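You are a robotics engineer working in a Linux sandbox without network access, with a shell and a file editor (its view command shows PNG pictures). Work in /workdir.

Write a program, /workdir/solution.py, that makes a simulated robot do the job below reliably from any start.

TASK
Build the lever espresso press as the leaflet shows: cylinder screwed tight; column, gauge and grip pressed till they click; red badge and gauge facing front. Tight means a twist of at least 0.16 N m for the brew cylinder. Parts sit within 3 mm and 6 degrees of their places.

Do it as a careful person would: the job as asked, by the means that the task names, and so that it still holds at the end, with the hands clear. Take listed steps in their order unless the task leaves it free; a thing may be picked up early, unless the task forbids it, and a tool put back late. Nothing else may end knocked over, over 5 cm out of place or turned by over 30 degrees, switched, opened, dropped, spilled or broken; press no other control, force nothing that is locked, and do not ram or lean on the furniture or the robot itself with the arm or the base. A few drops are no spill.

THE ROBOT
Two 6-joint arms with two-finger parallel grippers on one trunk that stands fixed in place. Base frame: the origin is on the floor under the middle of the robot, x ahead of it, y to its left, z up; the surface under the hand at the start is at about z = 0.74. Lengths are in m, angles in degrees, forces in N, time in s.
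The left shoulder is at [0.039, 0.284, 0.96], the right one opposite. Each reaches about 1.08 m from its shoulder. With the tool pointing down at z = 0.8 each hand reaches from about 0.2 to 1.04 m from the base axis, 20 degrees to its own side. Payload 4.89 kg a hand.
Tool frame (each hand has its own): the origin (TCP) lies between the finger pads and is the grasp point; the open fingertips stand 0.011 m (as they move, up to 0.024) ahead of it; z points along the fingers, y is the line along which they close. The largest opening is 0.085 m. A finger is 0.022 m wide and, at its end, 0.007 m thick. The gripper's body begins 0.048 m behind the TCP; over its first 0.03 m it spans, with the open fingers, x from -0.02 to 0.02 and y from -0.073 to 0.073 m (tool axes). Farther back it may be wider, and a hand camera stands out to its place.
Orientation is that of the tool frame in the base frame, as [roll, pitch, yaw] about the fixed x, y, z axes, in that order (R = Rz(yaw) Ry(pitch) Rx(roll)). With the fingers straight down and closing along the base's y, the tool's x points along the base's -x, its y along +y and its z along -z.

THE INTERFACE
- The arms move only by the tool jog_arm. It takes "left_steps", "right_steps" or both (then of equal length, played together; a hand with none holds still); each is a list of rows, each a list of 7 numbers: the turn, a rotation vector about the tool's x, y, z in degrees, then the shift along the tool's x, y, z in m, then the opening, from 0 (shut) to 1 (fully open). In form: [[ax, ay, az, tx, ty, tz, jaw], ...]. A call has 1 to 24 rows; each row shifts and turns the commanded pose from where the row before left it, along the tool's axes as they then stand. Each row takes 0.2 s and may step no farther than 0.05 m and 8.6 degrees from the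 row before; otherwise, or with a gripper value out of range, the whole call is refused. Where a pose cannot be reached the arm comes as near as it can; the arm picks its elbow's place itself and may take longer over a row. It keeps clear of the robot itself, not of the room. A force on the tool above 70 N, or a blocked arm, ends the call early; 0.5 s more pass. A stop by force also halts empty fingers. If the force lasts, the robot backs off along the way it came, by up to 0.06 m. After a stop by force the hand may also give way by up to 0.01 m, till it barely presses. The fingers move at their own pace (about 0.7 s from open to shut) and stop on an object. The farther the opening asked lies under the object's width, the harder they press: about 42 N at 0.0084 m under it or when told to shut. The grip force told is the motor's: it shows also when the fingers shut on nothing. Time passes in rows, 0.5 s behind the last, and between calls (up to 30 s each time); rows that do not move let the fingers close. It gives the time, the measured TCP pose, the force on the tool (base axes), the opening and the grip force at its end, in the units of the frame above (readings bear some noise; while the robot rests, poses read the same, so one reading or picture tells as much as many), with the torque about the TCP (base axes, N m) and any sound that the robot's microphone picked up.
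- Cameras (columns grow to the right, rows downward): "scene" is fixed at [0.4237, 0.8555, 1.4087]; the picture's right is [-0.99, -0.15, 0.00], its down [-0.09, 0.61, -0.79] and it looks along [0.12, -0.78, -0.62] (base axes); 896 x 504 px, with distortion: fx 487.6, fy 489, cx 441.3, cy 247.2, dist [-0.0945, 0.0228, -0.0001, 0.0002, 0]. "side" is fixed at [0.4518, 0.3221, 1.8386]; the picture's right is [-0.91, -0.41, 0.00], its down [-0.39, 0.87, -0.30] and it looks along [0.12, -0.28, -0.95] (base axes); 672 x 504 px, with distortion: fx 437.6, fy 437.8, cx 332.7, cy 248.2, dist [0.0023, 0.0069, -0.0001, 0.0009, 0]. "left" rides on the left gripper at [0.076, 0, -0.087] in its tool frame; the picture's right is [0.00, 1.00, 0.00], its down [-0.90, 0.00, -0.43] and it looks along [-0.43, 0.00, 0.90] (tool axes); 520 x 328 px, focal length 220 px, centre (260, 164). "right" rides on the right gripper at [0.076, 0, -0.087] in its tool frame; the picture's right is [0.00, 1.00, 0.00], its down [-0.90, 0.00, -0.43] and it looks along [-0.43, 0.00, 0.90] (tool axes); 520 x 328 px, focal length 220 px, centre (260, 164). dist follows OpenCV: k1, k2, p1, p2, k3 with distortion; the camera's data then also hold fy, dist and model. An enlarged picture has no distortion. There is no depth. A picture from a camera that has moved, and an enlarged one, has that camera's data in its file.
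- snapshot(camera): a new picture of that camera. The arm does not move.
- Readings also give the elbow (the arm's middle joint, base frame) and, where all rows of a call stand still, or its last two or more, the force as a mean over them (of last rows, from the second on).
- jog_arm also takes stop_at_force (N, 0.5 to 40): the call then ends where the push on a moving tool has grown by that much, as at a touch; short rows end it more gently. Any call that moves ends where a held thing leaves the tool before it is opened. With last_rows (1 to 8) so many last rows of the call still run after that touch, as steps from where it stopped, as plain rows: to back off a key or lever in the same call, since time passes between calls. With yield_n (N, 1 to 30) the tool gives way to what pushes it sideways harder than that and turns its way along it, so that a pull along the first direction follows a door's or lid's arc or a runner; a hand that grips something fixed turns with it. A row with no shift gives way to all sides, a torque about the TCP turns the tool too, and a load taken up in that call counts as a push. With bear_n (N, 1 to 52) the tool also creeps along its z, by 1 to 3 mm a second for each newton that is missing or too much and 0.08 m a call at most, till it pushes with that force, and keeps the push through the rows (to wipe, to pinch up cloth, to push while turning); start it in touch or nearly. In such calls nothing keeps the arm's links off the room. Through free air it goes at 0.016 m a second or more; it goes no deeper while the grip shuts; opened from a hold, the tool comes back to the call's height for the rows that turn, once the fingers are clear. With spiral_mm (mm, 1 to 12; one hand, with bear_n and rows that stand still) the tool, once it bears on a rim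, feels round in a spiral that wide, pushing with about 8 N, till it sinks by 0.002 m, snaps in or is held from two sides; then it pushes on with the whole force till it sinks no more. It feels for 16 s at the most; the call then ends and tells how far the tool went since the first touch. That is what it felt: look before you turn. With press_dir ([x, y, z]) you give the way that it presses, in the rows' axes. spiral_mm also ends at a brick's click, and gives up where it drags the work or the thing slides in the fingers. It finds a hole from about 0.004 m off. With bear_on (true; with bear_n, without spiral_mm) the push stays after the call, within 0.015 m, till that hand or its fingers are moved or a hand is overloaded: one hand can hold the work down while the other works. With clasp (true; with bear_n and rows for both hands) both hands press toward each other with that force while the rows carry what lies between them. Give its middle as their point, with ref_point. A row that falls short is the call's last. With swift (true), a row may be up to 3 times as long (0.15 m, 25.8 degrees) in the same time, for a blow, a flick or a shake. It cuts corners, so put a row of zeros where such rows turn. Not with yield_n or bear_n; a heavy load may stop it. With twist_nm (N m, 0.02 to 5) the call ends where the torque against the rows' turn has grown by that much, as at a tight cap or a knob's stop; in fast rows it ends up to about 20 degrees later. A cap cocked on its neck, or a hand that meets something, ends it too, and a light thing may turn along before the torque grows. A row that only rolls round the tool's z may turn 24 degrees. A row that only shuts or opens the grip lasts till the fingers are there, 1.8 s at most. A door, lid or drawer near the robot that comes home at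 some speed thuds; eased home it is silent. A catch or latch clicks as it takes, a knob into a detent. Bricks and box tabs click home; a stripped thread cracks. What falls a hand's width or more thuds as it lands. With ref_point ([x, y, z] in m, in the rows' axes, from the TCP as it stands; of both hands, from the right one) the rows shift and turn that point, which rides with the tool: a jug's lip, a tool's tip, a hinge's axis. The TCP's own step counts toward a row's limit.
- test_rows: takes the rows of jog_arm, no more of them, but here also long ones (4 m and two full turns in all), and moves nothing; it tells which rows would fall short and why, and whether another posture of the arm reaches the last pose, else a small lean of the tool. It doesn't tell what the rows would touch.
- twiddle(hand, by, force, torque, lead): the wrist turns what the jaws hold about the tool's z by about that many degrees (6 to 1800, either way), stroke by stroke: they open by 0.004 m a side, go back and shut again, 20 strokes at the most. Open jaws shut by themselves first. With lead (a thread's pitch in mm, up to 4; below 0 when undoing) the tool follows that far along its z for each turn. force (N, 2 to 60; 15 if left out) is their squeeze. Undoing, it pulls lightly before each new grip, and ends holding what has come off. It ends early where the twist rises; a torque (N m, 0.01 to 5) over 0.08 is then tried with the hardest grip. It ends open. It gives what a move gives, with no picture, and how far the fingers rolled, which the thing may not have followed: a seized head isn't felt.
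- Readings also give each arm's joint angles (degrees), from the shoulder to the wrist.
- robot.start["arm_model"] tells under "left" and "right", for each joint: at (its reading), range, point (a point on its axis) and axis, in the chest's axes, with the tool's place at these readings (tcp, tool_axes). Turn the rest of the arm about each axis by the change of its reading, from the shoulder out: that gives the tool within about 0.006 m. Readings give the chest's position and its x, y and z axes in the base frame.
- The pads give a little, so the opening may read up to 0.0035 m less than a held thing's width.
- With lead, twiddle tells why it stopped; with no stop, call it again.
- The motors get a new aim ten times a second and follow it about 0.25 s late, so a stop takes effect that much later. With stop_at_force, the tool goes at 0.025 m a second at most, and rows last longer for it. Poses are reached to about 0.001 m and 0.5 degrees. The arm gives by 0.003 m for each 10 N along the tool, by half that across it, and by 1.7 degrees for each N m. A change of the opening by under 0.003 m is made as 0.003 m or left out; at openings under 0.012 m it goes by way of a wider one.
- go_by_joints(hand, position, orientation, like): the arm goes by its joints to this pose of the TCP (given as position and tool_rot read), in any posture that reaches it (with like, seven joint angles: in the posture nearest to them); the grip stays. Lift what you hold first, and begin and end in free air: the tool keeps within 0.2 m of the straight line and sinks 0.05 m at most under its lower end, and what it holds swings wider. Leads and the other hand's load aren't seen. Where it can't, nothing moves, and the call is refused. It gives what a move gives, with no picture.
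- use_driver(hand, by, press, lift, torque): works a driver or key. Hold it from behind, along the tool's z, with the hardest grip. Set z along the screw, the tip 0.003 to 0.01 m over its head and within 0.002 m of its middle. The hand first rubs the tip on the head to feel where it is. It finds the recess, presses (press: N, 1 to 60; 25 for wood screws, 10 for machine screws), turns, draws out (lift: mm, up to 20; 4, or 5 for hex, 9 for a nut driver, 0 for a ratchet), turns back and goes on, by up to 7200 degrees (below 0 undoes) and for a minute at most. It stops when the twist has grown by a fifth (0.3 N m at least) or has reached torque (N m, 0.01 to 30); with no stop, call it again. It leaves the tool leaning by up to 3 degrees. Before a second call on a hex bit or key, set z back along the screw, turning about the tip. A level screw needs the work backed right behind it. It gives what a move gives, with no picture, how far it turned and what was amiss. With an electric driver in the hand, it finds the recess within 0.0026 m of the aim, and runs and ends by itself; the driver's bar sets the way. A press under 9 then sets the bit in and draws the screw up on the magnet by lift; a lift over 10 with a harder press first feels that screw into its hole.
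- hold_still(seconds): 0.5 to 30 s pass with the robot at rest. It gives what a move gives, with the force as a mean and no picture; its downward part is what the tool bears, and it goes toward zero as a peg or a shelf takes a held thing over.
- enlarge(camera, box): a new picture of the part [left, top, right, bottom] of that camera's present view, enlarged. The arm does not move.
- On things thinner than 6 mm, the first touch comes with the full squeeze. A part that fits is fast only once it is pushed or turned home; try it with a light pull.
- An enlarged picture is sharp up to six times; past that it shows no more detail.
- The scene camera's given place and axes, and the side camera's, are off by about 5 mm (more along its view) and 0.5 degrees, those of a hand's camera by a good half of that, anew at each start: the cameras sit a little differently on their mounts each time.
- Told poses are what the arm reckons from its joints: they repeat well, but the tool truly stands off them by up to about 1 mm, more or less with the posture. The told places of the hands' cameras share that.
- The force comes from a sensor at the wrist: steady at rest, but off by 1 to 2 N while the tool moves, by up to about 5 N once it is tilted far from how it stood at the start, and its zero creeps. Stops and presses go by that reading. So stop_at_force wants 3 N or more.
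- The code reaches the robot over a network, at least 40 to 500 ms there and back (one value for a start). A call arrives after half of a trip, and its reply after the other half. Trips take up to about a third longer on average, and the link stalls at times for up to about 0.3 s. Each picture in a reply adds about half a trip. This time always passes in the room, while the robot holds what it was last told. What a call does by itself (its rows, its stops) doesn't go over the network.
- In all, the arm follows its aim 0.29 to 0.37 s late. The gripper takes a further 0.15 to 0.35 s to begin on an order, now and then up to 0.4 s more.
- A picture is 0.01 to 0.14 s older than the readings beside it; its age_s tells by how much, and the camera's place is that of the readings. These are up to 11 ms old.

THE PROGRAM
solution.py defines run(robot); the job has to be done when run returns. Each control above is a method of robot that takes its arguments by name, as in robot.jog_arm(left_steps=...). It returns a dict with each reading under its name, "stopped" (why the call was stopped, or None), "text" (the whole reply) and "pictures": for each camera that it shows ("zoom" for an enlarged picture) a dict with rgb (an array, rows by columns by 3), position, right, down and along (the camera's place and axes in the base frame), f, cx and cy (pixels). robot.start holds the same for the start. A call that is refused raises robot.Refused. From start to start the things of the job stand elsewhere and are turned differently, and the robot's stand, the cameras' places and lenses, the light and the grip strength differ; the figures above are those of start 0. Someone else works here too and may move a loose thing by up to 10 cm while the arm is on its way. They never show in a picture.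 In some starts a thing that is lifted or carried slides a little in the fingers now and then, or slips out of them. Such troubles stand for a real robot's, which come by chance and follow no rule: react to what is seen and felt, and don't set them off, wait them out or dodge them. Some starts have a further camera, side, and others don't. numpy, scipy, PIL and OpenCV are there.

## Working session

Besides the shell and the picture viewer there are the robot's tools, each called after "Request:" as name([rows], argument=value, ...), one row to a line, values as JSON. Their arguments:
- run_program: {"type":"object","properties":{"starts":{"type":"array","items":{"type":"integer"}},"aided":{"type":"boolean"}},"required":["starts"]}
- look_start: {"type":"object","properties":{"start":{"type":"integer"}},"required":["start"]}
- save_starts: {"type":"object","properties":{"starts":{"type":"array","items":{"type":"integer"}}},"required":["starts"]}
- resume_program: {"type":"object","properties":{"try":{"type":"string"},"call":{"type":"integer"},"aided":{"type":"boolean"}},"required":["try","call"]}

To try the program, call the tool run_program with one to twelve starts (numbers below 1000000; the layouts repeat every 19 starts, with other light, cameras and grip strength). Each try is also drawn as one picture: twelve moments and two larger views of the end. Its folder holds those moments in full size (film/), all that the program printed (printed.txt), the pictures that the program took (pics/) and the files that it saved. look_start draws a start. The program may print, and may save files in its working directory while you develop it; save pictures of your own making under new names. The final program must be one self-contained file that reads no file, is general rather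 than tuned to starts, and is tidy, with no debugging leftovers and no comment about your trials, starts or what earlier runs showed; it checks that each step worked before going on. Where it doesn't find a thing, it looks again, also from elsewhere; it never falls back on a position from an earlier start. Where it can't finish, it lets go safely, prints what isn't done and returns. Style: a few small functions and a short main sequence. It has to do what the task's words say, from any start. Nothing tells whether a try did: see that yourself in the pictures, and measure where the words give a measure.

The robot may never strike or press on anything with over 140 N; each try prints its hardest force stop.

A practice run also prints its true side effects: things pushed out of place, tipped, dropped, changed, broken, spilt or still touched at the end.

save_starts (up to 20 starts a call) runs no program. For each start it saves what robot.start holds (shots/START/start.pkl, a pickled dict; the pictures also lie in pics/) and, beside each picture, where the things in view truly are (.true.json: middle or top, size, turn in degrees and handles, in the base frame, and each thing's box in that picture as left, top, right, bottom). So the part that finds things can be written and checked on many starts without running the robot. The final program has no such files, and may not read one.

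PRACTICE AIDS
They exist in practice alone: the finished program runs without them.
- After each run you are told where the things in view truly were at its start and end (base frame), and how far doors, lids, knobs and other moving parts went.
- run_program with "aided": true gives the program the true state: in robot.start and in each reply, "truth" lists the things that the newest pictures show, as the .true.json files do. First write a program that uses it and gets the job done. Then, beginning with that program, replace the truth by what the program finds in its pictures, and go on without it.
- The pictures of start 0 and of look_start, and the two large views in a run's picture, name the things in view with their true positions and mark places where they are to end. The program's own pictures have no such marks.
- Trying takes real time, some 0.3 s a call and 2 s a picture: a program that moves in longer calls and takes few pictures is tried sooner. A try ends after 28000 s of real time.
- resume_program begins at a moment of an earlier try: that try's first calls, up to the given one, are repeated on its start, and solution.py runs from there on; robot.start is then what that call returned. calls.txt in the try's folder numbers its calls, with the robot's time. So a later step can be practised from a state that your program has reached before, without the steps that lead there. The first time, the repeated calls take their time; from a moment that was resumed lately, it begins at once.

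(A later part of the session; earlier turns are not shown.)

```bash
cd /workdir && cat src/c_arm.py src/d_vision.py
```

```text
# ---------------------------------------------------------------- the arms

DOWN = np.diag([-1.0, 1.0, -1.0, 1.0])
CAMERA = frame((0.076, 0, -0.087), (-0.9033, 0, -0.429), (-0.429, 0, 0.9033))
JOINT_RANGE = np.array([(-90, 105), (12, 156), (-60, 265), (22, 158), (-171, 171)])
LINK_RADII = (0.065, 0.065, 0.055, 0.055, 0.05)
CARRY = 0.025  # m a row, with a load
TRUNK = Shape(box('black', 110, 520, 0, 830, (50, 0, 0)), spacing=0.1)


def solve_arm(side, tool):
    """Wrist angles (heading, pitch, roll, spin), the corners of the arm, and whether the pose is in reach."""
    base, z = np.array([0.06, 0.42 * side, 0.96]), tool[:3, 2]
    wrist = tool[:3, 3] - 0.242 * z
    d = wrist - base
    heading = np.arctan2(d[1], d[0]) + side * np.arcsin(min(0.134 / np.hypot(d[0], d[1]), 1))
    ahead = np.array([np.cos(heading), np.sin(heading), 0])
    left = np.array([-ahead[1], ahead[0], 0])
    link = unit(np.cross(z, left))
    r, h = (d - 0.1 * link) @ ahead, (d - 0.1 * link) @ Z
    bend = np.arccos(np.clip((r * r + h * h - 0.425 ** 2 - 0.392 ** 2) / (2 * 0.425 * 0.392), -1, 1))
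    lift = np.arctan2(r, h) - np.arctan2(0.392 * np.sin(bend), 0.425 + 0.392 * np.cos(bend))
    pitch, roll = np.arctan2(-link[2], link @ ahead), np.arcsin(np.clip(z @ left, -1, 1))
    spin = np.arctan2(np.cross(link, tool[:3, 0]) @ z, -link @ tool[:3, 0])
    q = np.degrees([lift, bend, lift + bend - pitch, np.pi / 2 - roll, spin])
    elbow = base + 0.425 * (np.sin(lift) * ahead + np.cos(lift) * Z)
    inward, knee = -side * left, wrist - 0.1 * link
    corners = [base + 0.138 * inward, elbow + 0.138 * inward, elbow + 0.007 * inward, knee - 0.127 * inward, knee, wrist]
    ok = r > 0.1 and ((q > JOINT_RANGE[:, 0]) & (q < JOINT_RANGE[:, 1])).all()
    return np.array([heading, pitch, roll, spin]), np.array(corners), ok


def line(side, A, B, step=0.04, degrees=7.0):
    """Poses from A to B: straight for the tool's origin, even for the wrist's joints."""
    a, b = solve_arm(side, A)[0], solve_arm(side, B)[0]
    heading, pitch, roll, spin = np.degrees(np.abs(b - a))
    n = int(max(1, np.ceil(gap(A, B)[0] / step), np.ceil((heading + spin + np.hypot(pitch, roll)) / degrees)))
    wrists = [a + (b - a) * t for t in np.arange(1, n + 1) / n]
    return [pose((A + (B - A) * k / n)[:3, 3], Rotation.from_euler('ZYX', w[:3]).as_matrix())
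            @ turn(Z, np.degrees(w[3])) @ DOWN for k, w in enumerate(wrists, 1)]


def arm_blocks(side, tool, jaw):
    corners, hand = solve_arm(side, tool)[1], gripper(round(jaw))
    frames = [frame((a + b) / 2, (1, 2, 9), b - a) for a, b in zip(corners, corners[1:])]
    sizes = [(r, r, norm(b - a) / 2 + r, r) for a, b, r in zip(corners, corners[1:], LINK_RADII)]
    return np.concatenate([frames, tool @ hand.frames]), np.concatenate([sizes, hand.sizes])


def blocks_of(where):
    """The blocks of the things at these poses; the table brings the room's walls and the robot's trunk."""
    things = [((SHAPES | BULK)[name], T) for name, T in where.items()] + [(TRUNK, np.eye(4))]
    return np.concatenate([T @ s.frames for s, T in things]), np.concatenate([s.sizes for s, _ in things])


def join(*blocks):
    return tuple(map(np.concatenate, zip(*blocks)))


def least_distance(points, blocks):
    rough = distances(points[::12], *blocks).min(1)
    near = rough < rough.min() + 0.025
    return distances(points, blocks[0][near], blocks[1][near]).min()


def clearance(side, tool, jaw, blocks, load=()):
    """Room (m) between the blocks and an arm with its load (points in the tool's frame); -1 out of reach."""
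    _, corners, ok = solve_arm(side, tool)
    if not ok:
        return -1.0
    links = np.vstack([np.linspace(a, b, 6) for a, b in zip(corners[1:], corners[2:])])
    room = (distances(links, *blocks) - np.repeat(LINK_RADII[1:], 6)).min() - 0.015
    points = np.vstack([gripper(round(jaw)).hull, *load])
    return room if room < 0 else min(room, least_distance(apply(tool, points), blocks))


class Scene(dict):
    """The poses of all things by name."""

    def __init__(self):
        super().__init__()
        self.built, self.fast = [], False  # the parts that are built in; whether the next has clicked or come tight
        self.tried = Counter()  # how often each hold has been used


class Hand:
    """One arm with its gripper and camera. Both hands share one scene, `where`."""

    def __init__(self, robot, name, where):
        self.robot, self.name, self.where, self.side = robot, name, where, 1 if name == 'left' else -1
        self.homes = [pose((0.38, y, z)) @ DOWN for y, z in ((0.42 if name == 'left' else -0.35, 1.08), (0.3 * self.side, 1.27))]
        self.other, self.jaw = None, 85
        self.mount, self.table_colour = np.eye(4), None  # how its camera truly sits, and how that shows the table
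        self.held, self.grasp, self.girth = None, None, None  # a part, its pose in the tool's frame, its width (mm)
        self.setbacks = 0  # with this grasp
        self.read(robot.start)

    def read(self, reply):
        rot = Rotation.from_euler('xyz', reply[self.name + '_tool_rot'], degrees=True).as_matrix()
        self.tool, self.width = pose(reply[self.name + '_position'], rot), reply[self.name + '_grip_width'] / MM
        self.force, self.moment = np.array(reply[self.name + '_force']), np.array(reply[self.name + '_moment'])
        self.where.fast |= any(sound in reply.get('text', '').partition('heard:')[2] for sound in ('snap', 'click'))
        if name := self.held:
            self.where[name] = self.tool @ self.grasp
            if self.width < self.girth - 4:
                LOG(f'LOST at {self.where[name][:3, 3]} width {self.width:.1f}', text=reply)  #D
                self.held, self.where[name] = None, landing(self.where, name)
                raise Trouble(f'the {name} slipped out of the fingers')

    def rows(self, path, still=0):
        steps = [inv(a) @ b for a, b in zip([self.tool, *path], path)] + [np.eye(4)] * still
        return [[*Rotation.from_matrix(s[:3, :3]).as_rotvec(degrees=True).tolist(), *s[:3, 3].tolist(), self.jaw / 85]
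                for s in steps]

    def jog(self, path, still=0, **how):
        """Runs through these poses, then stands for `still` rows. Returns the last reply."""
        rows = self.rows(path, still)
        for k in range(0, len(rows), 24):
            reply = self.robot.jog_arm(**{self.name + '_steps': rows[k:k + 24]}, **how)
            self.read(reply)
            if any(word in (reply['stopped'] or '') for word in ('limit', 'blocked')):
                LOG(f'STOPPED {self.tool[:3, 3]} {self.force} width {self.width:.1f}', text=reply)  #D
                raise Trouble(f'the {self.name} hand ran into something')
            if reply['stopped']:
                break
        return reply

    def slide(self, goal, step=0.04, **how):
        return self.jog(line(self.side, self.tool, goal, step), **how)

    def set_jaw(self, width):
        self.jaw = float(np.clip(width, 0, 85))
        self.jog([], still=1)

    def obstacles(self, but=None):
        things = {name: T for name, T in self.where.items() if name not in (self.held, but)}
        return join(blocks_of(things), arm_blocks(self.other.side, self.other.tool, self.other.width))

    def room_test(self, *ends):
        """A test of whether a pose leaves a margin round the arm and its load; less is asked near a move's ends."""
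        blocks, load = self.obstacles(), [apply(self.grasp, SHAPES[self.held].hull)] if self.held else []
        rooms = [(T, max(clearance(self.side, T, self.width, blocks, load), -0.02)) for T in ends]
        return lambda T, margin: (clearance(self.side, T, self.width, blocks, load)
                                  > min(margin, *(room - 0.002 + 0.3 * gap(T, end)[0] for end, room in rooms)))

    def route(self, goal):
        """Corners of a free way to the goal: straight or as low as may be over things, else after steps aside."""
        roomy = self.room_test(self.tool, goal)

        def free(way, margin):
            return all(roomy(T, margin) for leg in zip(way, way[1:]) for T in line(self.side, *leg, 0.025, 9))
        random, ways = np.random.default_rng(0), ([[self.tool]], [[goal]])
        for trial in range(80):
            margin, (*out, A), (*back, B) = 0.02 if trial < 12 else 0.007, ways[0][-1], ways[1][-1]
            for height in min(A[2, 3], B[2, 3]) + np.array([0, 0.04, 0.08, 0.13, 0.2, 0.27, 0.34]):
                way = [A, *(pose(Z * max(height - T[2, 3], 0)) @ T for T in (A, B)), B]
                if free(way, margin):
                    return out + way + back[::-1]
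            known = ways[trial % 2]
            for _ in range(10):
                way = known[random.integers(len(known))]
                upright = pose(way[-1][:3, 3] + random.normal((0, 0, 0.08), 0.08)) @ turn(Z, random.normal(0, 60)) @ DOWN
                steps = [way[-1] @ shift(z=-60)] if trial < 2 else line(self.side, way[-1], upright)
                if free([way[-1], step := steps[random.integers(len(steps))]], margin):
                    known.append([*way, step])
                    break
        return None

    def go(self, goal, still=0):
        way = self.route(goal)
        if not way:
            raise Trouble(f'no free way for the {self.name} hand')
        corners = [A for A, B in zip(way, way[1:]) if not np.allclose(A, B) and not np.allclose(A, self.tool)]
        for corner in corners + [goal]:
            if self.slide(corner, CARRY if self.held else 0.04, still=still * (corner is goal))['stopped']:
                raise Trouble(f'the {self.name} hand was stopped on its way')

    def park(self, *tools):
        """Goes to rest: higher up where the other hand would be near, as it stands or at these poses."""
        home = max(self.homes, key=lambda home: min(0.06, *(
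            clearance(-self.side, T, 85, arm_blocks(self.side, home, 85)) for T in (self.other.tool, *tools))))
        if gap(self.tool, home)[0] > 0.01:
            self.go(home)

    def settle(self, goal, within=0.3 * MM):
        """Takes out what a move to the goal has left over."""
        for _ in range(4):
            if gap(self.tool, goal)[0] > within or gap(self.tool, goal)[1] > 0.3:
                self.slide(goal, still=2)


def relief(tris, centre, cell, half):
    """A height map of these triangles, `half` cells to each side of centre."""
    heights = np.full((2 * half + 1, 2 * half + 1), -9.0)
    for tri in tris[np.argsort(tris[..., 2].max(1))]:
        cv2.fillConvexPoly(heights, np.rint((tri - centre)[:, 1::-1] / cell).astype(int) + half, tri[:, 2].max())
    return heights


def cheapest_track(costs, leftover):
    """The cells from the middle of a grid to where the costs on the way, and what is left over there, are least."""
    steps, middle = np.array([*product((-1, 0, 1), repeat=2)]), len(costs) // 2
    total, costs = np.full(costs.shape, np.inf), np.pad(costs[1:-1, 1:-1], 1, constant_values=1)
    total[middle, middle] = 0
    for _ in costs:
        ways = np.array([np.roll(total, step, (0, 1)) + costs * (norm(step) or 1) for step in steps])
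        total = np.minimum(total, ways.min(0))
    track, came = [np.array(np.unravel_index((total + leftover).argmin(), total.shape))], steps[ways.argmin(0)]
    while (track[-1] != middle).any():
        track.append(track[-1] - came[tuple(track[-1])])
    return np.array(track[::-1])


def low_way(hand, goal, cell=5 * MM, half=110):
    """Poses that lift the load and carry it towards the goal: low, round other things and off the table's edge."""
    where, start, centre = hand.where, hand.tool, hand.tool[:3, 3]
    things = {name: apply(T, (SHAPES | BULK)[name].tris) for name, T in where.items()}
    own = np.vstack([things.pop(hand.held), apply(start, gripper(round(hand.width)).tris)])
    under, ground = relief(-own, -centre, cell, 40), relief(np.vstack(list(things.values())), centre, cell, half)
    humps = grey_dilation(cv2.dilate(ground, np.ones((5, 5))), footprint=under > -9, structure=under).clip(0, 1)
    places = centre + np.moveaxis(np.mgrid[-half:half + 1, -half:half + 1, :1], 0, -1)[:, :, 0] * cell
    brink = (where['table'][0, 3] - 0.25 - places[..., 0]).clip(0)
    left = norm((places - goal[:3, 3])[..., :2], axis=2) * (0.04 + 1.5 * max(goal[2, 3] - centre[2], 0))
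    costs = (0.015 + humps + cv2.GaussianBlur(humps, (0, 0), 3) + 2 * brink) * cell
    track = cheapest_track(costs, left + 0.3 * cv2.dilate(humps, np.ones((13, 13))) + 0.5 * brink)
    rises, way = np.maximum(humps[tuple(track.T)] + 0.015, 0.03), [start]
    for k in range(0, len(track) + 3, 4):
        T = pose(np.append((track[min(k, len(track) - 1)] - half) * cell, rises[max(k - 4, 0):k + 5].max())) @ start
        way += line(hand.side, way[-1], T, 0.03 if k else 0.0101)
    roomy = hand.room_test(start)
    return [start, *takewhile(lambda T: roomy(T, 4 * MM if norm((T - start)[:2, 3]) > cell else -2 * MM), way[1:])]


# ---------------------------------------------------------------- fitting shapes to pictures

class View:
    """A hand camera's picture, with the grippers as they stood."""

    def __init__(self, picture, hand):
        self.hand, self.rgb, self.f = hand, picture['rgb'], picture['f']
        self.centre = np.array([picture['cx'], picture['cy']]) - 0.5
        self.told = frame(picture['position'], picture['down'], picture['along'])
        self.image = cv2.GaussianBlur(np.sqrt(self.rgb.astype(np.float32) + 4), (0, 0), 0.8)
        self.grain = 0.4 + 2.5 * np.median(norm(self.image[:, 2:] - self.image[:, :-2], axis=2))
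        self.grippers = [(gripper(round(min(h.width, 85))), h.tool) for h in (hand, hand.other)]

    @cached_property
    def tints(self):
        """Per pixel: log(red / green), log(blue / green) and log brightness, against the table's."""
        log = np.log(cv2.blur(self.rgb, (3, 3)) + 4.0) - self.hand.table_colour
        return np.dstack([log[..., 0] - log[..., 1], log[..., 2] - log[..., 1], log.mean(2)]).astype(np.float32)

    def unblocked(self, where):
        """1 for the pixels that lie well off these things, the grippers and the picture's border, else 0."""
        mask = np.ones(self.rgb.shape[:2], np.uint8)
        for corners in self.pixels(self.triangles(where, ())).clip(-5000, 5000).astype(np.int32):
            cv2.fillConvexPoly(mask, corners, 0)
        return cv2.erode(mask, np.ones((13, 13)), borderValue=0)

    @property
    def camera(self):
        return self.told @ self.hand.mount

    def pixels(self, points):
        return points[..., :2] / np.maximum(points[..., 2:], 1e-3) * self.f + self.centre

    def inside(self, uv, margin=3):
        return ((uv > margin) & (uv < np.array(self.rgb.shape[1::-1]) - 1 - margin)).all(-1)

    def triangles(self, where, but=BULK):
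        """All that may hide something, in the camera's frame."""
        things = [((SHAPES | BULK)[name], T) for name, T in where.items() if name not in but] + self.grippers
        tris = np.concatenate([apply(inv(self.camera) @ T, shape.tris) for shape, T in things])
        return tris[tris[..., 2].min(1) > 0.02]


SLIDES = np.array([s for s in product(np.linspace(-1, 1, 15), repeat=2) if norm(s) < 1.01])
UPS = (X, X + Y, X - Y, Y, -Y)  # ways in which the bottom of a picture may point
LOOSE, FLAT = (10, 10, 10, 10, 10, 10), (0.03, 0.03, 10, 10, 10, 0.1)


def edge_profiles(view, uv, along, span):
    """Offsets s (px) across the edges at uv and, for each edge and offset, how steeply the picture changes there."""
    s = np.arange(-np.ceil(span) - 2, np.ceil(span) + 2.1, 0.5)
    across = uv[:, None] + s[:, None] * (along[:, ::-1] * (1, -1))[:, None]
    profile = sum(cv2.remap(view.image, (across + t * along[:, None]).astype(np.float32), None, cv2.INTER_LINEAR,
                            borderMode=cv2.BORDER_REPLICATE) for t in (-3, -1, 1, 3)) / 4
    return s[:-4] + 1, norm(profile[:, 4:] - profile[:, :-4], axis=2) / view.grain


def match_edges(view, points, tangents, weights, reach):
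    """Pairs edge points (camera frame) with edges in the picture: their planes of sight, strength and weight."""
    uv = view.pixels(points)
    along = view.pixels(points + tangents * MM) - uv
    weights = weights * view.inside(uv) * (norm(along, axis=1) > 0.3 * MM * view.f / points[:, 2])
    span = max(reach * view.f / max(np.median(points[:, 2]), 0.05), 2.5)
    normal, rows = unit(along[:, ::-1] * (1, -1)), np.arange(len(uv))
    s, slope = edge_profiles(view, uv, unit(along), span)
    s, low, mid, high = s[1:-1], slope[:, :-2], slope[:, 1:-1], slope[:, 2:]
    peaks = np.where((mid >= low) & (mid > high), mid ** 2 / (mid ** 2 + 1), 0).astype(np.float32)
    # The slide of the whole outline that meets the most edges tells each point where to look.
    blurred = cv2.GaussianBlur(cv2.dilate(peaks, np.ones((1, int(span / 4) * 2 + 1))), (0, 1), 1 + span / 5)
    offsets = SLIDES * span @ normal.T
    support = blurred[rows, np.rint((offsets - s[0]) * 2).astype(int).clip(0, len(s) - 1)] @ weights
    expected = offsets[(support * (1 - 0.15 * (SLIDES ** 2).sum(1))).argmax()]
    best = rows, (peaks * np.exp(-6 * ((s - expected[:, None]) / span) ** 2)).argmax(1)
    offset = s[best[1]] + 0.25 * ((low - high) / np.minimum(low - 2 * mid + high, -1e-6))[best].clip(-2, 2)
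    found = (uv + offset[:, None] * normal - view.centre) / view.f
    strength = peaks[best] / (1 + (3 * (offset - expected) / span) ** 2) ** 2
    return unit(np.column_stack([normal, -(normal * found).sum(1)])), peaks[best], weights, strength


def visible_edges(view, where, names):
    """Points, tangents and weights (base frame) of the edges of these things that the view should show."""
    tris, rows = view.triangles(where), []
    for name in names:
        shape, T = SHAPES[name], where[name]
        k = shape.edges(inv(view.camera) @ T, tris)
        rows.append(np.column_stack([apply(T, shape.points[k]), shape.tangents[k] @ T[:3, :3].T, shape.weights[k]]))
    return np.vstack(rows)


def fit(views, where, groups, reaches, doubt=LOOSE, slack=(0.05, 0.2), calibrate=False):
    """Moves each group of things, as one body, till its edges lie on those in the views.

    reaches (mm): how far edges are sought, round by round. doubt (degrees about, mm along the base's axes) and
    slack (degrees, mm): how far a group and a camera may be off. Returns the share and the amount of edge found.
    """
    hands = list({view.hand: None for view in views})
    mounts = [hand.mount for hand in hands]
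    centres = [apply(where[group[0]], SHAPES[group[0]].middle) for group in groups]
    spread = np.vstack([np.broadcast_to(doubt, (len(groups), 6)), *[np.repeat(slack, 3)] * len(hands)])
    spread = (spread * np.repeat([np.pi / 180, MM], 3)).ravel()
    total = np.zeros(len(spread))
    for reach in np.array(reaches) * MM:
        seen = [[visible_edges(view, where, group) for group in groups] for view in views]
        moves = [np.eye(4) for _ in groups]
        for _ in range(3):
            H, b, score = np.diag(spread ** -2.0), total / spread ** 2, np.zeros((len(groups), 2))
            for (v, view), g in product(enumerate(views), range(len(groups))):
                edges, C = seen[v][g], view.camera
                if len(edges):
                    points = apply(moves[g], edges[:, :3])
                    local = apply(inv(C), points)
                    planes, strength, weight, trust = match_edges(view, local, edges[:, 3:6] @ (inv(C) @ moves[g])[:3, :3].T, edges[:, 6], reach)
                    miss, normals = (planes * local).sum(1), planes @ C[:3, :3].T
                    J = np.hstack([np.cross(points - centres[g], normals), normals, np.cross(planes, local), -planes])
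                    k = np.r_[6 * g + np.arange(6), 6 * (len(groups) + hands.index(view.hand)) + np.arange(6)]
                    blur = np.maximum(0.4 * MM, np.abs(local[:, 2]) / view.f)
                    w = weight * trust / (2 * blur) ** 2
                    H[np.ix_(k, k)] += J.T @ (J * w[:, None])
                    b[k] += J.T @ (w * miss)
                    score[g] += (weight * strength) @ (np.abs(miss) < blur), weight.sum()
            step = -np.linalg.solve(H, b)
            total += step
            moves = [twist(x, centre) @ move for x, centre, move in zip(step.reshape(-1, 6), centres, moves)]
            for hand, x in zip(hands, step.reshape(-1, 6)[len(groups):]):
                hand.mount = hand.mount @ twist(x)
        for group, move in zip(groups, moves):
            where.update({name: move @ where[name] for name in group})
    if not calibrate:
        for hand, mount in zip(hands, mounts):
            hand.mount = mount
    return score[:, 0] / (score[:, 1] + 10), score[:, 0] / len(views)


def shoot(hand, centre, radius):
    """An enlarged picture of the ball round centre."""
    x, y, z = apply(inv(hand.tool @ CAMERA), centre)
    half = np.clip(radius * 220 / max(z, 0.01), 27.4, 163) * np.array([520 / 328, 1])
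    middle = np.clip(np.array([x, y]) * 220 / max(z, 0.01) + (260, 164), half, (520, 328) - half)
    reply = hand.robot.enlarge(camera=hand.name, box=[*(middle - half).tolist(), *(middle + half).tolist()])
    return View(reply['pictures']['zoom'], hand)


def aim(eye, centre, up=X):
    """The tool's pose that puts its camera at eye, looking at centre."""
    return frame(eye, up, centre - eye) @ inv(CAMERA)


def stand(hand, centre, radius, distance, slants, ups=UPS, used=(), reserved=(), name=None):
    """Brings a camera to see the ball round centre, and in it as much as may be of the named part.

    It looks from a side unlike those used, and keeps clear of the reserved blocks.
    """
    blocks, others = join(hand.obstacles(), *reserved), hand.obstacles(but=name)
    skin = apply(hand.where[name], SHAPES[name].skin[:24]) if name else None
    options = []
    for ray in (turn(Z, a)[:3, :3] @ turn(Y, s)[:3, 2] for a, s in product(range(0, 360, 30), slants)):
        if distances(centre + np.linspace(radius + 0.02, 0.8 * distance, 12)[:, None] * ray, *blocks).min() < 0.005:
            continue
        base = 0.004 * (sum(max(38 - angle(ray, other), 0) ** 2 for other in used) + max(20 - angle(ray, Z), 0) ** 2)
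        if name == 'gauge':
            base += 2 * (abs(ray @ hand.where[name][:3, 1]) < 0.5)
        if name:
            sights = np.linspace(skin, centre + ray * distance, 30)[1:-6]
            base += 3 * (distances(sights.reshape(-1, 3), *others).min(0) < -MM).reshape(len(sights), -1).any(0).mean()
        for scale, up in product((1, 0.8, 1.25), ups):
            T = aim(centre + ray * distance * scale, centre, up)
            way, degrees = gap(hand.tool, T)
            options.append((base + way + 0.004 * (degrees + angle(T[:3, 2], -Z)) + 2 * abs(scale - 1), T))

    def hindrance(T):
        return 0 if clearance(hand.side, T, 85, blocks) > 0.02 and hand.route(T) else np.inf
    best = cheapest(options, hindrance)[1]
    if best is not None:
        hand.go(best, still=2)
        if hand.jaw < 85 and hand.jaw < 1000 * radius:
            hand.set_jaw(85)
    return best is not None


def look(hand, centre, radius, count, distance, slants=(25, 38, 12), ups=UPS, name=None):
    """Views of the ball round centre from `count` different sides, as far as the hand gets there."""
    views = []
    while len(views) < count and stand(hand, centre, radius, distance, slants, ups,
                                       [view.told[:3, 3] - centre for view in views], name=name):
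        views.append(shoot(hand, centre, radius))
    return views
```

```bash
cd /workdir && cat src/e_search.py
```

```text
# ---------------------------------------------------------------- searching the table

def likeness(tints, colour):
    """From 0 to 1: how well these tints suit a colour, and how much better than the background."""
    def near(name):
        mean, spread = np.split(np.float32(COLOURS[name]), 2)
        return np.exp(-0.5 * (((tints - mean) / spread) ** 2).sum(-1))
    return near(colour) / (near(colour) + 0.03 + 0.5 * sum(map(near, {'wood', 'board', 'floor'} - {colour})))


def gradient_products(image):
    dx, dy = np.gradient(image, axis=(0, 1))
    return (dx * dx).sum(2), (dy * dy).sum(2), (dx * dy).sum(2)


class Layers:
    """Views laid over each other in level planes: an edge or colour stays sharp at its true height.

    Many views show a thing as from above. A single one is a close view, and shows it as from its own place.
    """

    def __init__(self, views, low=(0.15, -0.76), high=(1.15, 0.66), cell=3 * MM):
        self.low, self.cell, self.size = np.array(low), cell, np.rint(np.subtract(high, low) / cell).astype(int)
        self.levels, self.tints, self.edges, self.maps = TABLE + np.arange(0, 0.081, 2.6 * cell), [], [], {}
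        self.open, self.close, where = np.ones(self.size, bool), len(views) == 1, views[0].hand.where
        tall = {name: T for name, T in where.items() if name in ('leaflet', *where.built[1:])}
        images = [cv2.GaussianBlur(np.dstack([view.image, view.tints]), (0, 0), view.f * cell) for view in views]
        masks = [view.unblocked(tall) for view in views]
        for z in self.levels:
            total = sum(self.lay(*picture, z) for picture in zip(views, images, masks))
            mean = (total[..., :5] / np.maximum(total[..., 5:], 1)).astype(np.float32)
            self.tints.append(mean[..., :3])
            self.edges.append(cv2.GaussianBlur(mean[..., 3:], (0, 0), 0.7))
            self.open &= total[..., 5] + (z > TABLE) > 0
        self.eye, self.floors = pose(Z * (TABLE + 0.5)) @ DOWN, [BOARD - 0.003]
        if self.close:
            self.eye, self.floors = inv(views[0].camera) @ pose((*np.add(low, high) / 2, 0)), [TABLE, BOARD]
        if where.built and 'foot' in where and self.outline(apply(where['foot'], SHAPES['foot'].hull)).any():
            self.floors.append(TABLE + 0.018)

    def lay(self, view, image, mask, z):
        """Per cell: tint, edge direction (as a doubled angle) and 1, all where the view covers it."""
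        cells = np.dstack([*(np.indices(self.size) * self.cell + self.low[:, None, None]), np.full(self.size, z)])
        uv = view.pixels(apply(inv(view.camera), cells)).astype(np.float32)
        flat = np.dstack([cv2.remap(part.copy(), uv, None, cv2.INTER_LINEAR) for part in np.split(image, 2, 2)])
        shading = cv2.GaussianBlur(flat[..., :3], (0, 0), 1.5) if self.close else 0
        xx, yy, xy = gradient_products(flat[..., :3] - shading)
        scale = xx + yy + 0.45 ** 2
        values = np.dstack([flat[..., 3:], (yy - xx) / scale, -2 * xy / scale, np.ones_like(xx)])
        return values * cv2.remap(mask, uv, None, cv2.INTER_NEAREST)[..., None]

    def map(self, level, kind):
        """How well each cell of a level suits a colour, or an edge in one of twelve directions."""
        if (level, kind) not in self.maps:
            if kind in COLOURS:
                values = likeness(self.tints[level], kind)
            else:
                values = self.edges[level] @ np.float32([np.cos(kind * np.pi / 6), np.sin(kind * np.pi / 6)])
            self.maps[level, kind] = values * self.open
        return self.maps[level, kind]

    def scores(self, points, kinds, weights):
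        """For each cell: how well these samples suit when they are shifted there."""
        total, (n, m) = np.zeros(self.size, np.float32), self.size
        levels = np.abs(points[:, 2:] - self.levels).argmin(1)
        for (i, j), level, kind, weight in zip(np.rint(points[:, :2] / self.cell).astype(int), levels, kinds, weights):
            if abs(i) < n and abs(j) < m:
                part = total[max(-i, 0):n - max(i, 0), max(-j, 0):m - max(j, 0)]
                cv2.scaleAdd(self.map(level, kind)[max(i, 0):n + min(i, 0), max(j, 0):m + min(j, 0)], weight, part, part)
        return total

    def suit(self, name, T):
        """For each cell: how well the edges and colours of a thing at T suit when it is shifted there."""
        shape, local = SHAPES[name], self.eye @ T
        tris, ray = apply(local, shape.tris), unit(inv(self.eye)[:3, 3] - Z * TABLE)
        edges = spread_out(shape.edges(local, tris), 56 + int(150 * shape.radius), shape.weights)
        skin = np.flatnonzero(shape.normals[:150] @ (ray @ T[:3, :3]) > 0.3)
        skin = skin[in_sight(apply(local, shape.skin[skin]), tris)][:20] if len(skin) else skin
        along = shape.tangents[edges] @ T[:3, :3].T
        return self.scores(apply(T, np.vstack([shape.points[edges], shape.skin[skin]])),
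                           [*edge_kinds(along - along[:, 2:] * ray / ray[2]), *shape.colours[skin]],
                           [1 / len(edges)] * len(edges) + [0.5 / max(len(skin), 1)] * len(skin))

    def peak(self, scores):
        return np.append(self.low + np.array(np.unravel_index(scores.argmax(), scores.shape)) * self.cell, 0)

    def outline(self, points):
        """The cells that these points span, and those next to them."""
        cells = ((points[:, :2] - self.low) / self.cell)[:, ::-1].astype(np.int32)
        mask = cv2.fillConvexPoly(np.zeros(self.size, np.uint8), cv2.convexHull(cells), 1)
        return cv2.dilate(mask, np.ones((3, 3))) > 0

    def restrict(self, cells):
        self.open, self.maps = self.open & cells, {}

    def erase(self, name, T):
        """Takes a known thing out of the search, or for the table all that lies beyond it."""
        if name == 'table':
            self.restrict(self.outline(apply(T, np.array([*product((-0.6, 0.6), (-0.42, 0.4), [0])]))))
        elif name not in ('foot', *BOARDS):
            self.restrict(~self.outline(apply(T, (SHAPES | BULK)[name].hull)))


def edge_kinds(along):
    """The nearest of twelve directions."""
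    return np.rint(np.arctan2(along[..., 1], along[..., 0]) * 12 / np.pi).astype(int) % 12


def spread_out(indices, count, weights):
    total = np.cumsum(weights[indices])
    return indices[np.searchsorted(total, (np.arange(count) + 0.5) / count * total[-1])]


def resting(name, up, height=TABLE):
    """The pose of a thing that has its middle over the origin and this axis up, and touches that height."""
    T = inv(frame((0, 0, 0), X + Y if abs(up[2]) > 0.5 else Z, up)) @ pose(-SHAPES[name].middle)
    return pose(Z * (height - apply(T, SHAPES[name].points)[:, 2].min())) @ T


def guesses(stack, name, T, yaws):
    """The score and the best place, by these layers together, of a thing that rests like T, for each of these turns."""
    for P in (turn(Z, yaw) @ T for yaw in yaws):
        scores = sum(layers.suit(name, P) for layers in stack)
        yield scores.max(), pose(stack[0].peak(scores)) @ P


def distinct(name, found, count, kept=()):
    """Adds the poses of the best guesses to those kept, no two alike."""
    kept, wanted = list(kept), len(kept) + count
    for _, T in sorted(found, key=lambda guess: -guess[0]):
        if len(kept) < wanted and all(max(np.divide(offset(name, T, P), (0.005, 18))) > 1 for P in kept):
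            kept.append(T)
    return kept


def yaws_of(name, up):
    """The turns about the vertical that tell the poses of a part with this axis up apart."""
    upright = not up[:2].any()
    span = 180 if name in TWOFOLD and upright else 360
    return [0] if name in ROUND and upright else np.arange(0, span, min(12, 0.3 / SHAPES[name].radius))


def candidates(stack, name):
    """A few likely poses of a loose part for each way that it may rest."""
    kept = []
    for up in RESTS[name]:
        found = [guess for height in ([TABLE] if name == 'foot' else stack[0].floors)
                 for guess in guesses(stack, name, resting(name, up, height), yaws_of(name, up))]
        for lean in (0.25, 0.5) if name in ROUND and not up[:2].any() else ():
            found += guesses(stack, name, resting(name, up + lean * X), range(0, 360, 45))
        kept = distinct(name, found, 2 if kept else 4, kept)
    return kept


def odd_candidates(stack, name):
    """Likely poses of a part that leans on something or lies on top of it, any way up."""
    sweep = 1 if name in ROUND else 180 if name in TWOFOLD else 360
    ups = [(turn(Z, a) @ turn(Y, b))[:3, 2] for b in range(0, 181, 20)
           for a in np.arange(0, sweep, 22.5 / max(np.sin(np.radians(b)), 0.01))]
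    return distinct(name, [guess for up, height in product(ups, (BOARD - 0.003, BOARD + 0.012, BOARD + 0.027))
                           for guess in guesses(stack, name, resting(name, up, height), yaws_of(name, up))], 16)


def look_alikes(name, T):
    """The poses in which a part has nearly the same outline."""
    point, axis, step = {'gauge': (Z * 38 * MM, Y, 20), 'column': (0 * Z, Z, 90),
                         'grate': (Z * 7 * MM, X, 180)}.get(name, (SHAPES[name].middle, X, 180))
    return [T @ shift(y=y) @ twist(np.r_[np.radians(a) * axis, 0, 0, 0], point)
            for a in range(0, 360, step) for y in ((0, -9.4, 9.4) if name == 'grate' else (0,))]


def symmetries(name, count=24):
    n = count if name in ROUND else 2 if name in TWOFOLD else 1
    return [turn(Z, 360 * k / n) for k in range(n)]


def offset(name, A, B):
    """Distance and angle between two poses of a part, not counting turns that leave it the same."""
    distance = norm(apply(A, SHAPES[name].middle) - apply(B, SHAPES[name].middle))
    return distance, angle(A[:3, 2], B[:3, 2]) if name in ROUND else min(gap(A @ S, B)[1] for S in symmetries(name))


def colour_match(views, where, name):
    """How well the colours of a thing show in the views; each colour counts alike."""
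    shape, scores = SHAPES[name], {}
    for view in views:
        points = apply(inv(view.camera) @ where[name], shape.skin)
        uv = view.pixels(points)
        seen = view.inside(uv) & in_sight(points, view.triangles(where))
        for colour in set(shape.colours[seen]):
            u, v = np.rint(uv[seen & (shape.colours == colour)]).astype(int).T
            scores.setdefault(colour, []).extend(likeness(view.tints[v, u], colour))
    return np.mean([np.mean(s) for s in scores.values() if len(s) > 5] or [0])


def back_to_front(views, where, name):
    """Whether the dial's fine marks, or the badge's red, show on the part's back or are missing from its front."""
    votes = 0
    for view, side in product(views, (1, -1) if name in FACES else ()):
        T = inv(view.camera) @ where[name]
        points = apply(T, FACES[name] * (1, side, 1) * MM)
        uv, scale = view.pixels(points), view.f * MM / norm(points[0])
        u, v = np.rint(uv[view.inside(uv) & in_sight(points, view.triangles(where))]).astype(int).T
        u, v = np.array([u, v])[:, view.unblocked({})[v, u] > 0]
        if len(u) > 300 and side * T[:3, 1] @ unit(points[0]) > 0.3 and scale > {'gauge': 2.2, 'column': 1}[name]:
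            grey = view.image.mean(2)
            marks = cv2.morphologyEx(grey, cv2.MORPH_BLACKHAT, np.ones((int(2.5 * scale) | 1,) * 2)) / grey
            shown = (marks[v, u] > 0.04).mean() > 0.045 if name == 'gauge' else np.median(view.tints[v, u, 0]) > 0.55
            votes += side if shown else -side
    return votes < 0


def sunk(where, name):
    """How deep (m) a part would reach into the table or a board."""
    frames, sizes = blocks_of({other: where[other] for other in ('table', *BOARDS) if other in where})
    floors = sizes[:, :2].min(1) > 0.12
    return -distances(apply(where[name], SHAPES[name].hull), frames[floors], sizes[floors]).min()


def best_fit(views, where, name, starts, reaches=(10, 5, 2.5, 1.2)):
    """Fits a thing from each of these poses and keeps the best. Returns how well its edges and colours suit."""
    results = []
    for T in starts:
        if name == 'foot':
            T = frame((*T[:2, 3], TABLE), T[:3, 1], Z)
        middle = apply(T, SHAPES[name].middle)
        showing = [view for view in views if view.inside(view.pixels(apply(inv(view.camera), middle)), 15)]
        showing = sorted(showing, key=lambda view: norm(view.camera[:3, 3] - middle) / view.f)[:4]
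        nearby = {other: P for other, P in where.items() if gap(P, T)[0] < 0.25} | {name: T}
        if showing:
            (share,), (amount,) = fit(showing, nearby, [[name]], reaches, FLAT if name == 'foot' else LOOSE)
            colours = colour_match(showing, nearby, name)
            usual = (0.09 if RESTS[name][0][2] else 0.04) * (nearby[name][2, :3] @ RESTS[name][0]) ** 7
            usual -= 80 * np.clip(sunk(where | nearby, name) - 2 * MM, 0, 4 * MM)
            results.append((share + 0.4 * colours + 0.5 * np.log(amount + 1) + usual, nearby[name], share, colours))
    _, where[name], share, colours = max(results, key=lambda result: result[0], default=(0, starts[0], 0, 0))
    global DEBUG; DEBUG = results  #D
    return share, colours


def identify(views, where, name, starts):
    """The best fit from these poses, tried again in the ways that look alike."""
    best_fit(views, where, name, starts)
    return best_fit(views, where, name, look_alikes(name, where[name]))


def polish(views, where, name):
    """Fits a part again from poses close by, which frees a fit that has caught on the wrong edges."""
    if back_to_front(views, where, name):
        where[name] = where[name] @ turn(Z, 180)
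    T, nudges = where[name], np.diag([0.14] * 3 + [2 * MM] * 3)
    starts = [twist(v, middle_of(where, name)) @ T for v in (np.zeros(6), *nudges, *-nudges)]
    return best_fit(views, where, name, starts, (4, 2, 1.2))


def find_outline(layers, corners, wood, yaws):
    """The pose of an outline (mm) on the table's level that has bare wood inside (wood = 1) or outside (-1)."""
    found = []
    for P in (turn(Z, yaw) @ pose(Z * TABLE) for yaw in yaws):
        points, kinds, weights = [], [], []
        ends = apply(P, np.pad(corners, ((0, 0), (0, 1))) * MM)
        for a, b in zip(ends, ends[1:]):
            inward = np.cross(Z, unit(b - a)) * 0.012
            for point in np.linspace(a, b, int(norm(b - a) / 0.015)):
                points += [point, point + inward, point - inward]
                kinds += [edge_kinds(b - a), 'wood', 'wood']
                weights += [1, wood, -wood]
        scores = layers.scores(np.array(points), kinds, weights)
        found.append((scores.max(), pose(layers.peak(scores)) @ P))
    return max(found, key=lambda guess: guess[0])[1]


def find_furniture(views, where):
    """Finds the table, the two boards, the leaflet and the foot."""
    layers, boards = Layers(views), []
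    where['table'] = find_outline(layers, [(-600, 0), (-600, -400), (600, -400), (600, 0)], 1, [-90])
    layers.erase('table', where['table'])
    whole = layers.open.copy()
    for name in BOARDS:
        boards.append(max(guesses([layers], name, pose(Z * TABLE), range(-111, -68, 3)), key=lambda guess: guess[0])[1])
        layers.restrict(~layers.outline(apply(boards[-1], SHAPES[name].hull)))
    where['leaflet'] = find_outline(layers, [(-210, 45), (-210, 0), (210, 0), (210, 45)], -1, range(-126, -53, 3))
    layers.open = whole
    layers.erase('leaflet', where['leaflet'])
    best_fit(views, where, 'foot', candidates([layers], 'foot'))
    where.update(zip(BOARDS, sorted(boards, key=lambda T: -T[1, 3])))


def find_parts(views, where, names):
    """Finds these loose parts, each in the room that the ones before it leave. Returns those that showed poorly."""
    before = {name: [where.pop(name)] for name in names if name in where}
    layers, doubtful = Layers(views), []
    for name in set(where) - set(where.built):
        layers.erase(name, where[name])
    for name in names:
        whole, best = layers.open, before.get(name, [])
        for _ in range(4):
            starts = candidates([layers], name)
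            share, best = identify(views, where, name, best + starts)[0], [where[name]]
            if share > 0.6:
                break
            for T in starts:
                layers.erase(name, T)
        else:
            doubtful.append(name)
        layers.open = whole
        layers.restrict(~layers.outline(apply(where[name], SHAPES[name].hull)) | (share < 0.45))
    return doubtful


def find_near(views, where, name):
    """Finds a part in close views of the place where it is thought to be."""
    middle, reach = middle_of(where, name)[:2], SHAPES[name].radius + 0.035
    stack = [Layers([view], middle - reach, middle + reach, 1.7 * MM) for view in views]
    share, colours = identify(views, where, name, [where[name], *candidates(stack, name)])
    if share < 0.6 and share + colours > 0.6 and name != 'foot':
        identify(views, where, name, [where[name], *odd_candidates(stack, name)])
    return polish(views, where, name)


def strange_edges(view, where, cells):
    """Per cell: the doubled angle of a sharp edge that none of these things accounts for, 1 if there is one, 1 if seen."""
    flat = [name for name in ('foot', *BOARDS) if name in where]
    seen = view.unblocked({name: T for name, T in where.items() if name not in (*flat, 'table')})
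    known = [visible_edges(view, where, flat)[:, :3], apply(where['table'], np.linspace((-0.6, -0.4, 0), (0.6, -0.4, 0), 400))]
    if 'foot' in where:
        known.append(apply(where['foot'], LETTERING))
    plain = seen.copy()
    for point in apply(inv(view.camera), np.vstack(known)):
        if point[2] > 0.1:
            cv2.circle(plain, view.pixels(point).astype(int), int(4 + 3 * MM * view.f / point[2]), 0, -1)
    uv = view.pixels(apply(inv(view.camera), cells)).astype(np.float32)
    xx, yy, xy = gradient_products(cv2.remap(view.image, uv, None, cv2.INTER_LINEAR))
    sharp = (xx + yy > (0.75 * view.grain) ** 2) * cv2.remap(plain, uv, None, cv2.INTER_NEAREST) / (xx + yy + 1e-6)
    return np.dstack([sharp * (xx - yy), sharp * 2 * xy, sharp * (xx + yy), cv2.remap(seen, uv, None, cv2.INTER_NEAREST)])


def strange_spots(views, where, name):
    """The places with edges, in more than one direction, that no other thing accounts for; the likeliest first."""
    cell, radius = 1.7 * MM, SHAPES[name].radius
    cells = apply(where['table'], np.stack(np.mgrid[-0.59:0.59:cell, -0.395:0.25:cell, 0.015:1], -1)[:, :, 0])
    total = sum(strange_edges(view, {other: T for other, T in where.items() if other != name}, cells) for view in views)
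    mean = cv2.GaussianBlur(total[..., :3] / (total[..., 3:] + 0.5), (0, 0), (0.004 + radius / 3) / cell)
    density = mean[..., 2] - 0.85 * norm(mean[..., :2], axis=2)
    least, spots = max(0.35 * density.max(), 0.035), []
    while density.max() > least and len(spots) < 3:
        spot = cells[np.unravel_index(density.argmax(), density.shape)]
        density[norm(cells - spot, axis=2) < radius + 0.02] = 0
        for _ in range(4):
            spot = np.average(cells, (0, 1), mean[..., 2] * (norm(cells - spot, axis=2) < radius + 0.01))
        if all(norm(spot - other) > radius for other in spots):
            spots.append(spot)
    return spots
```

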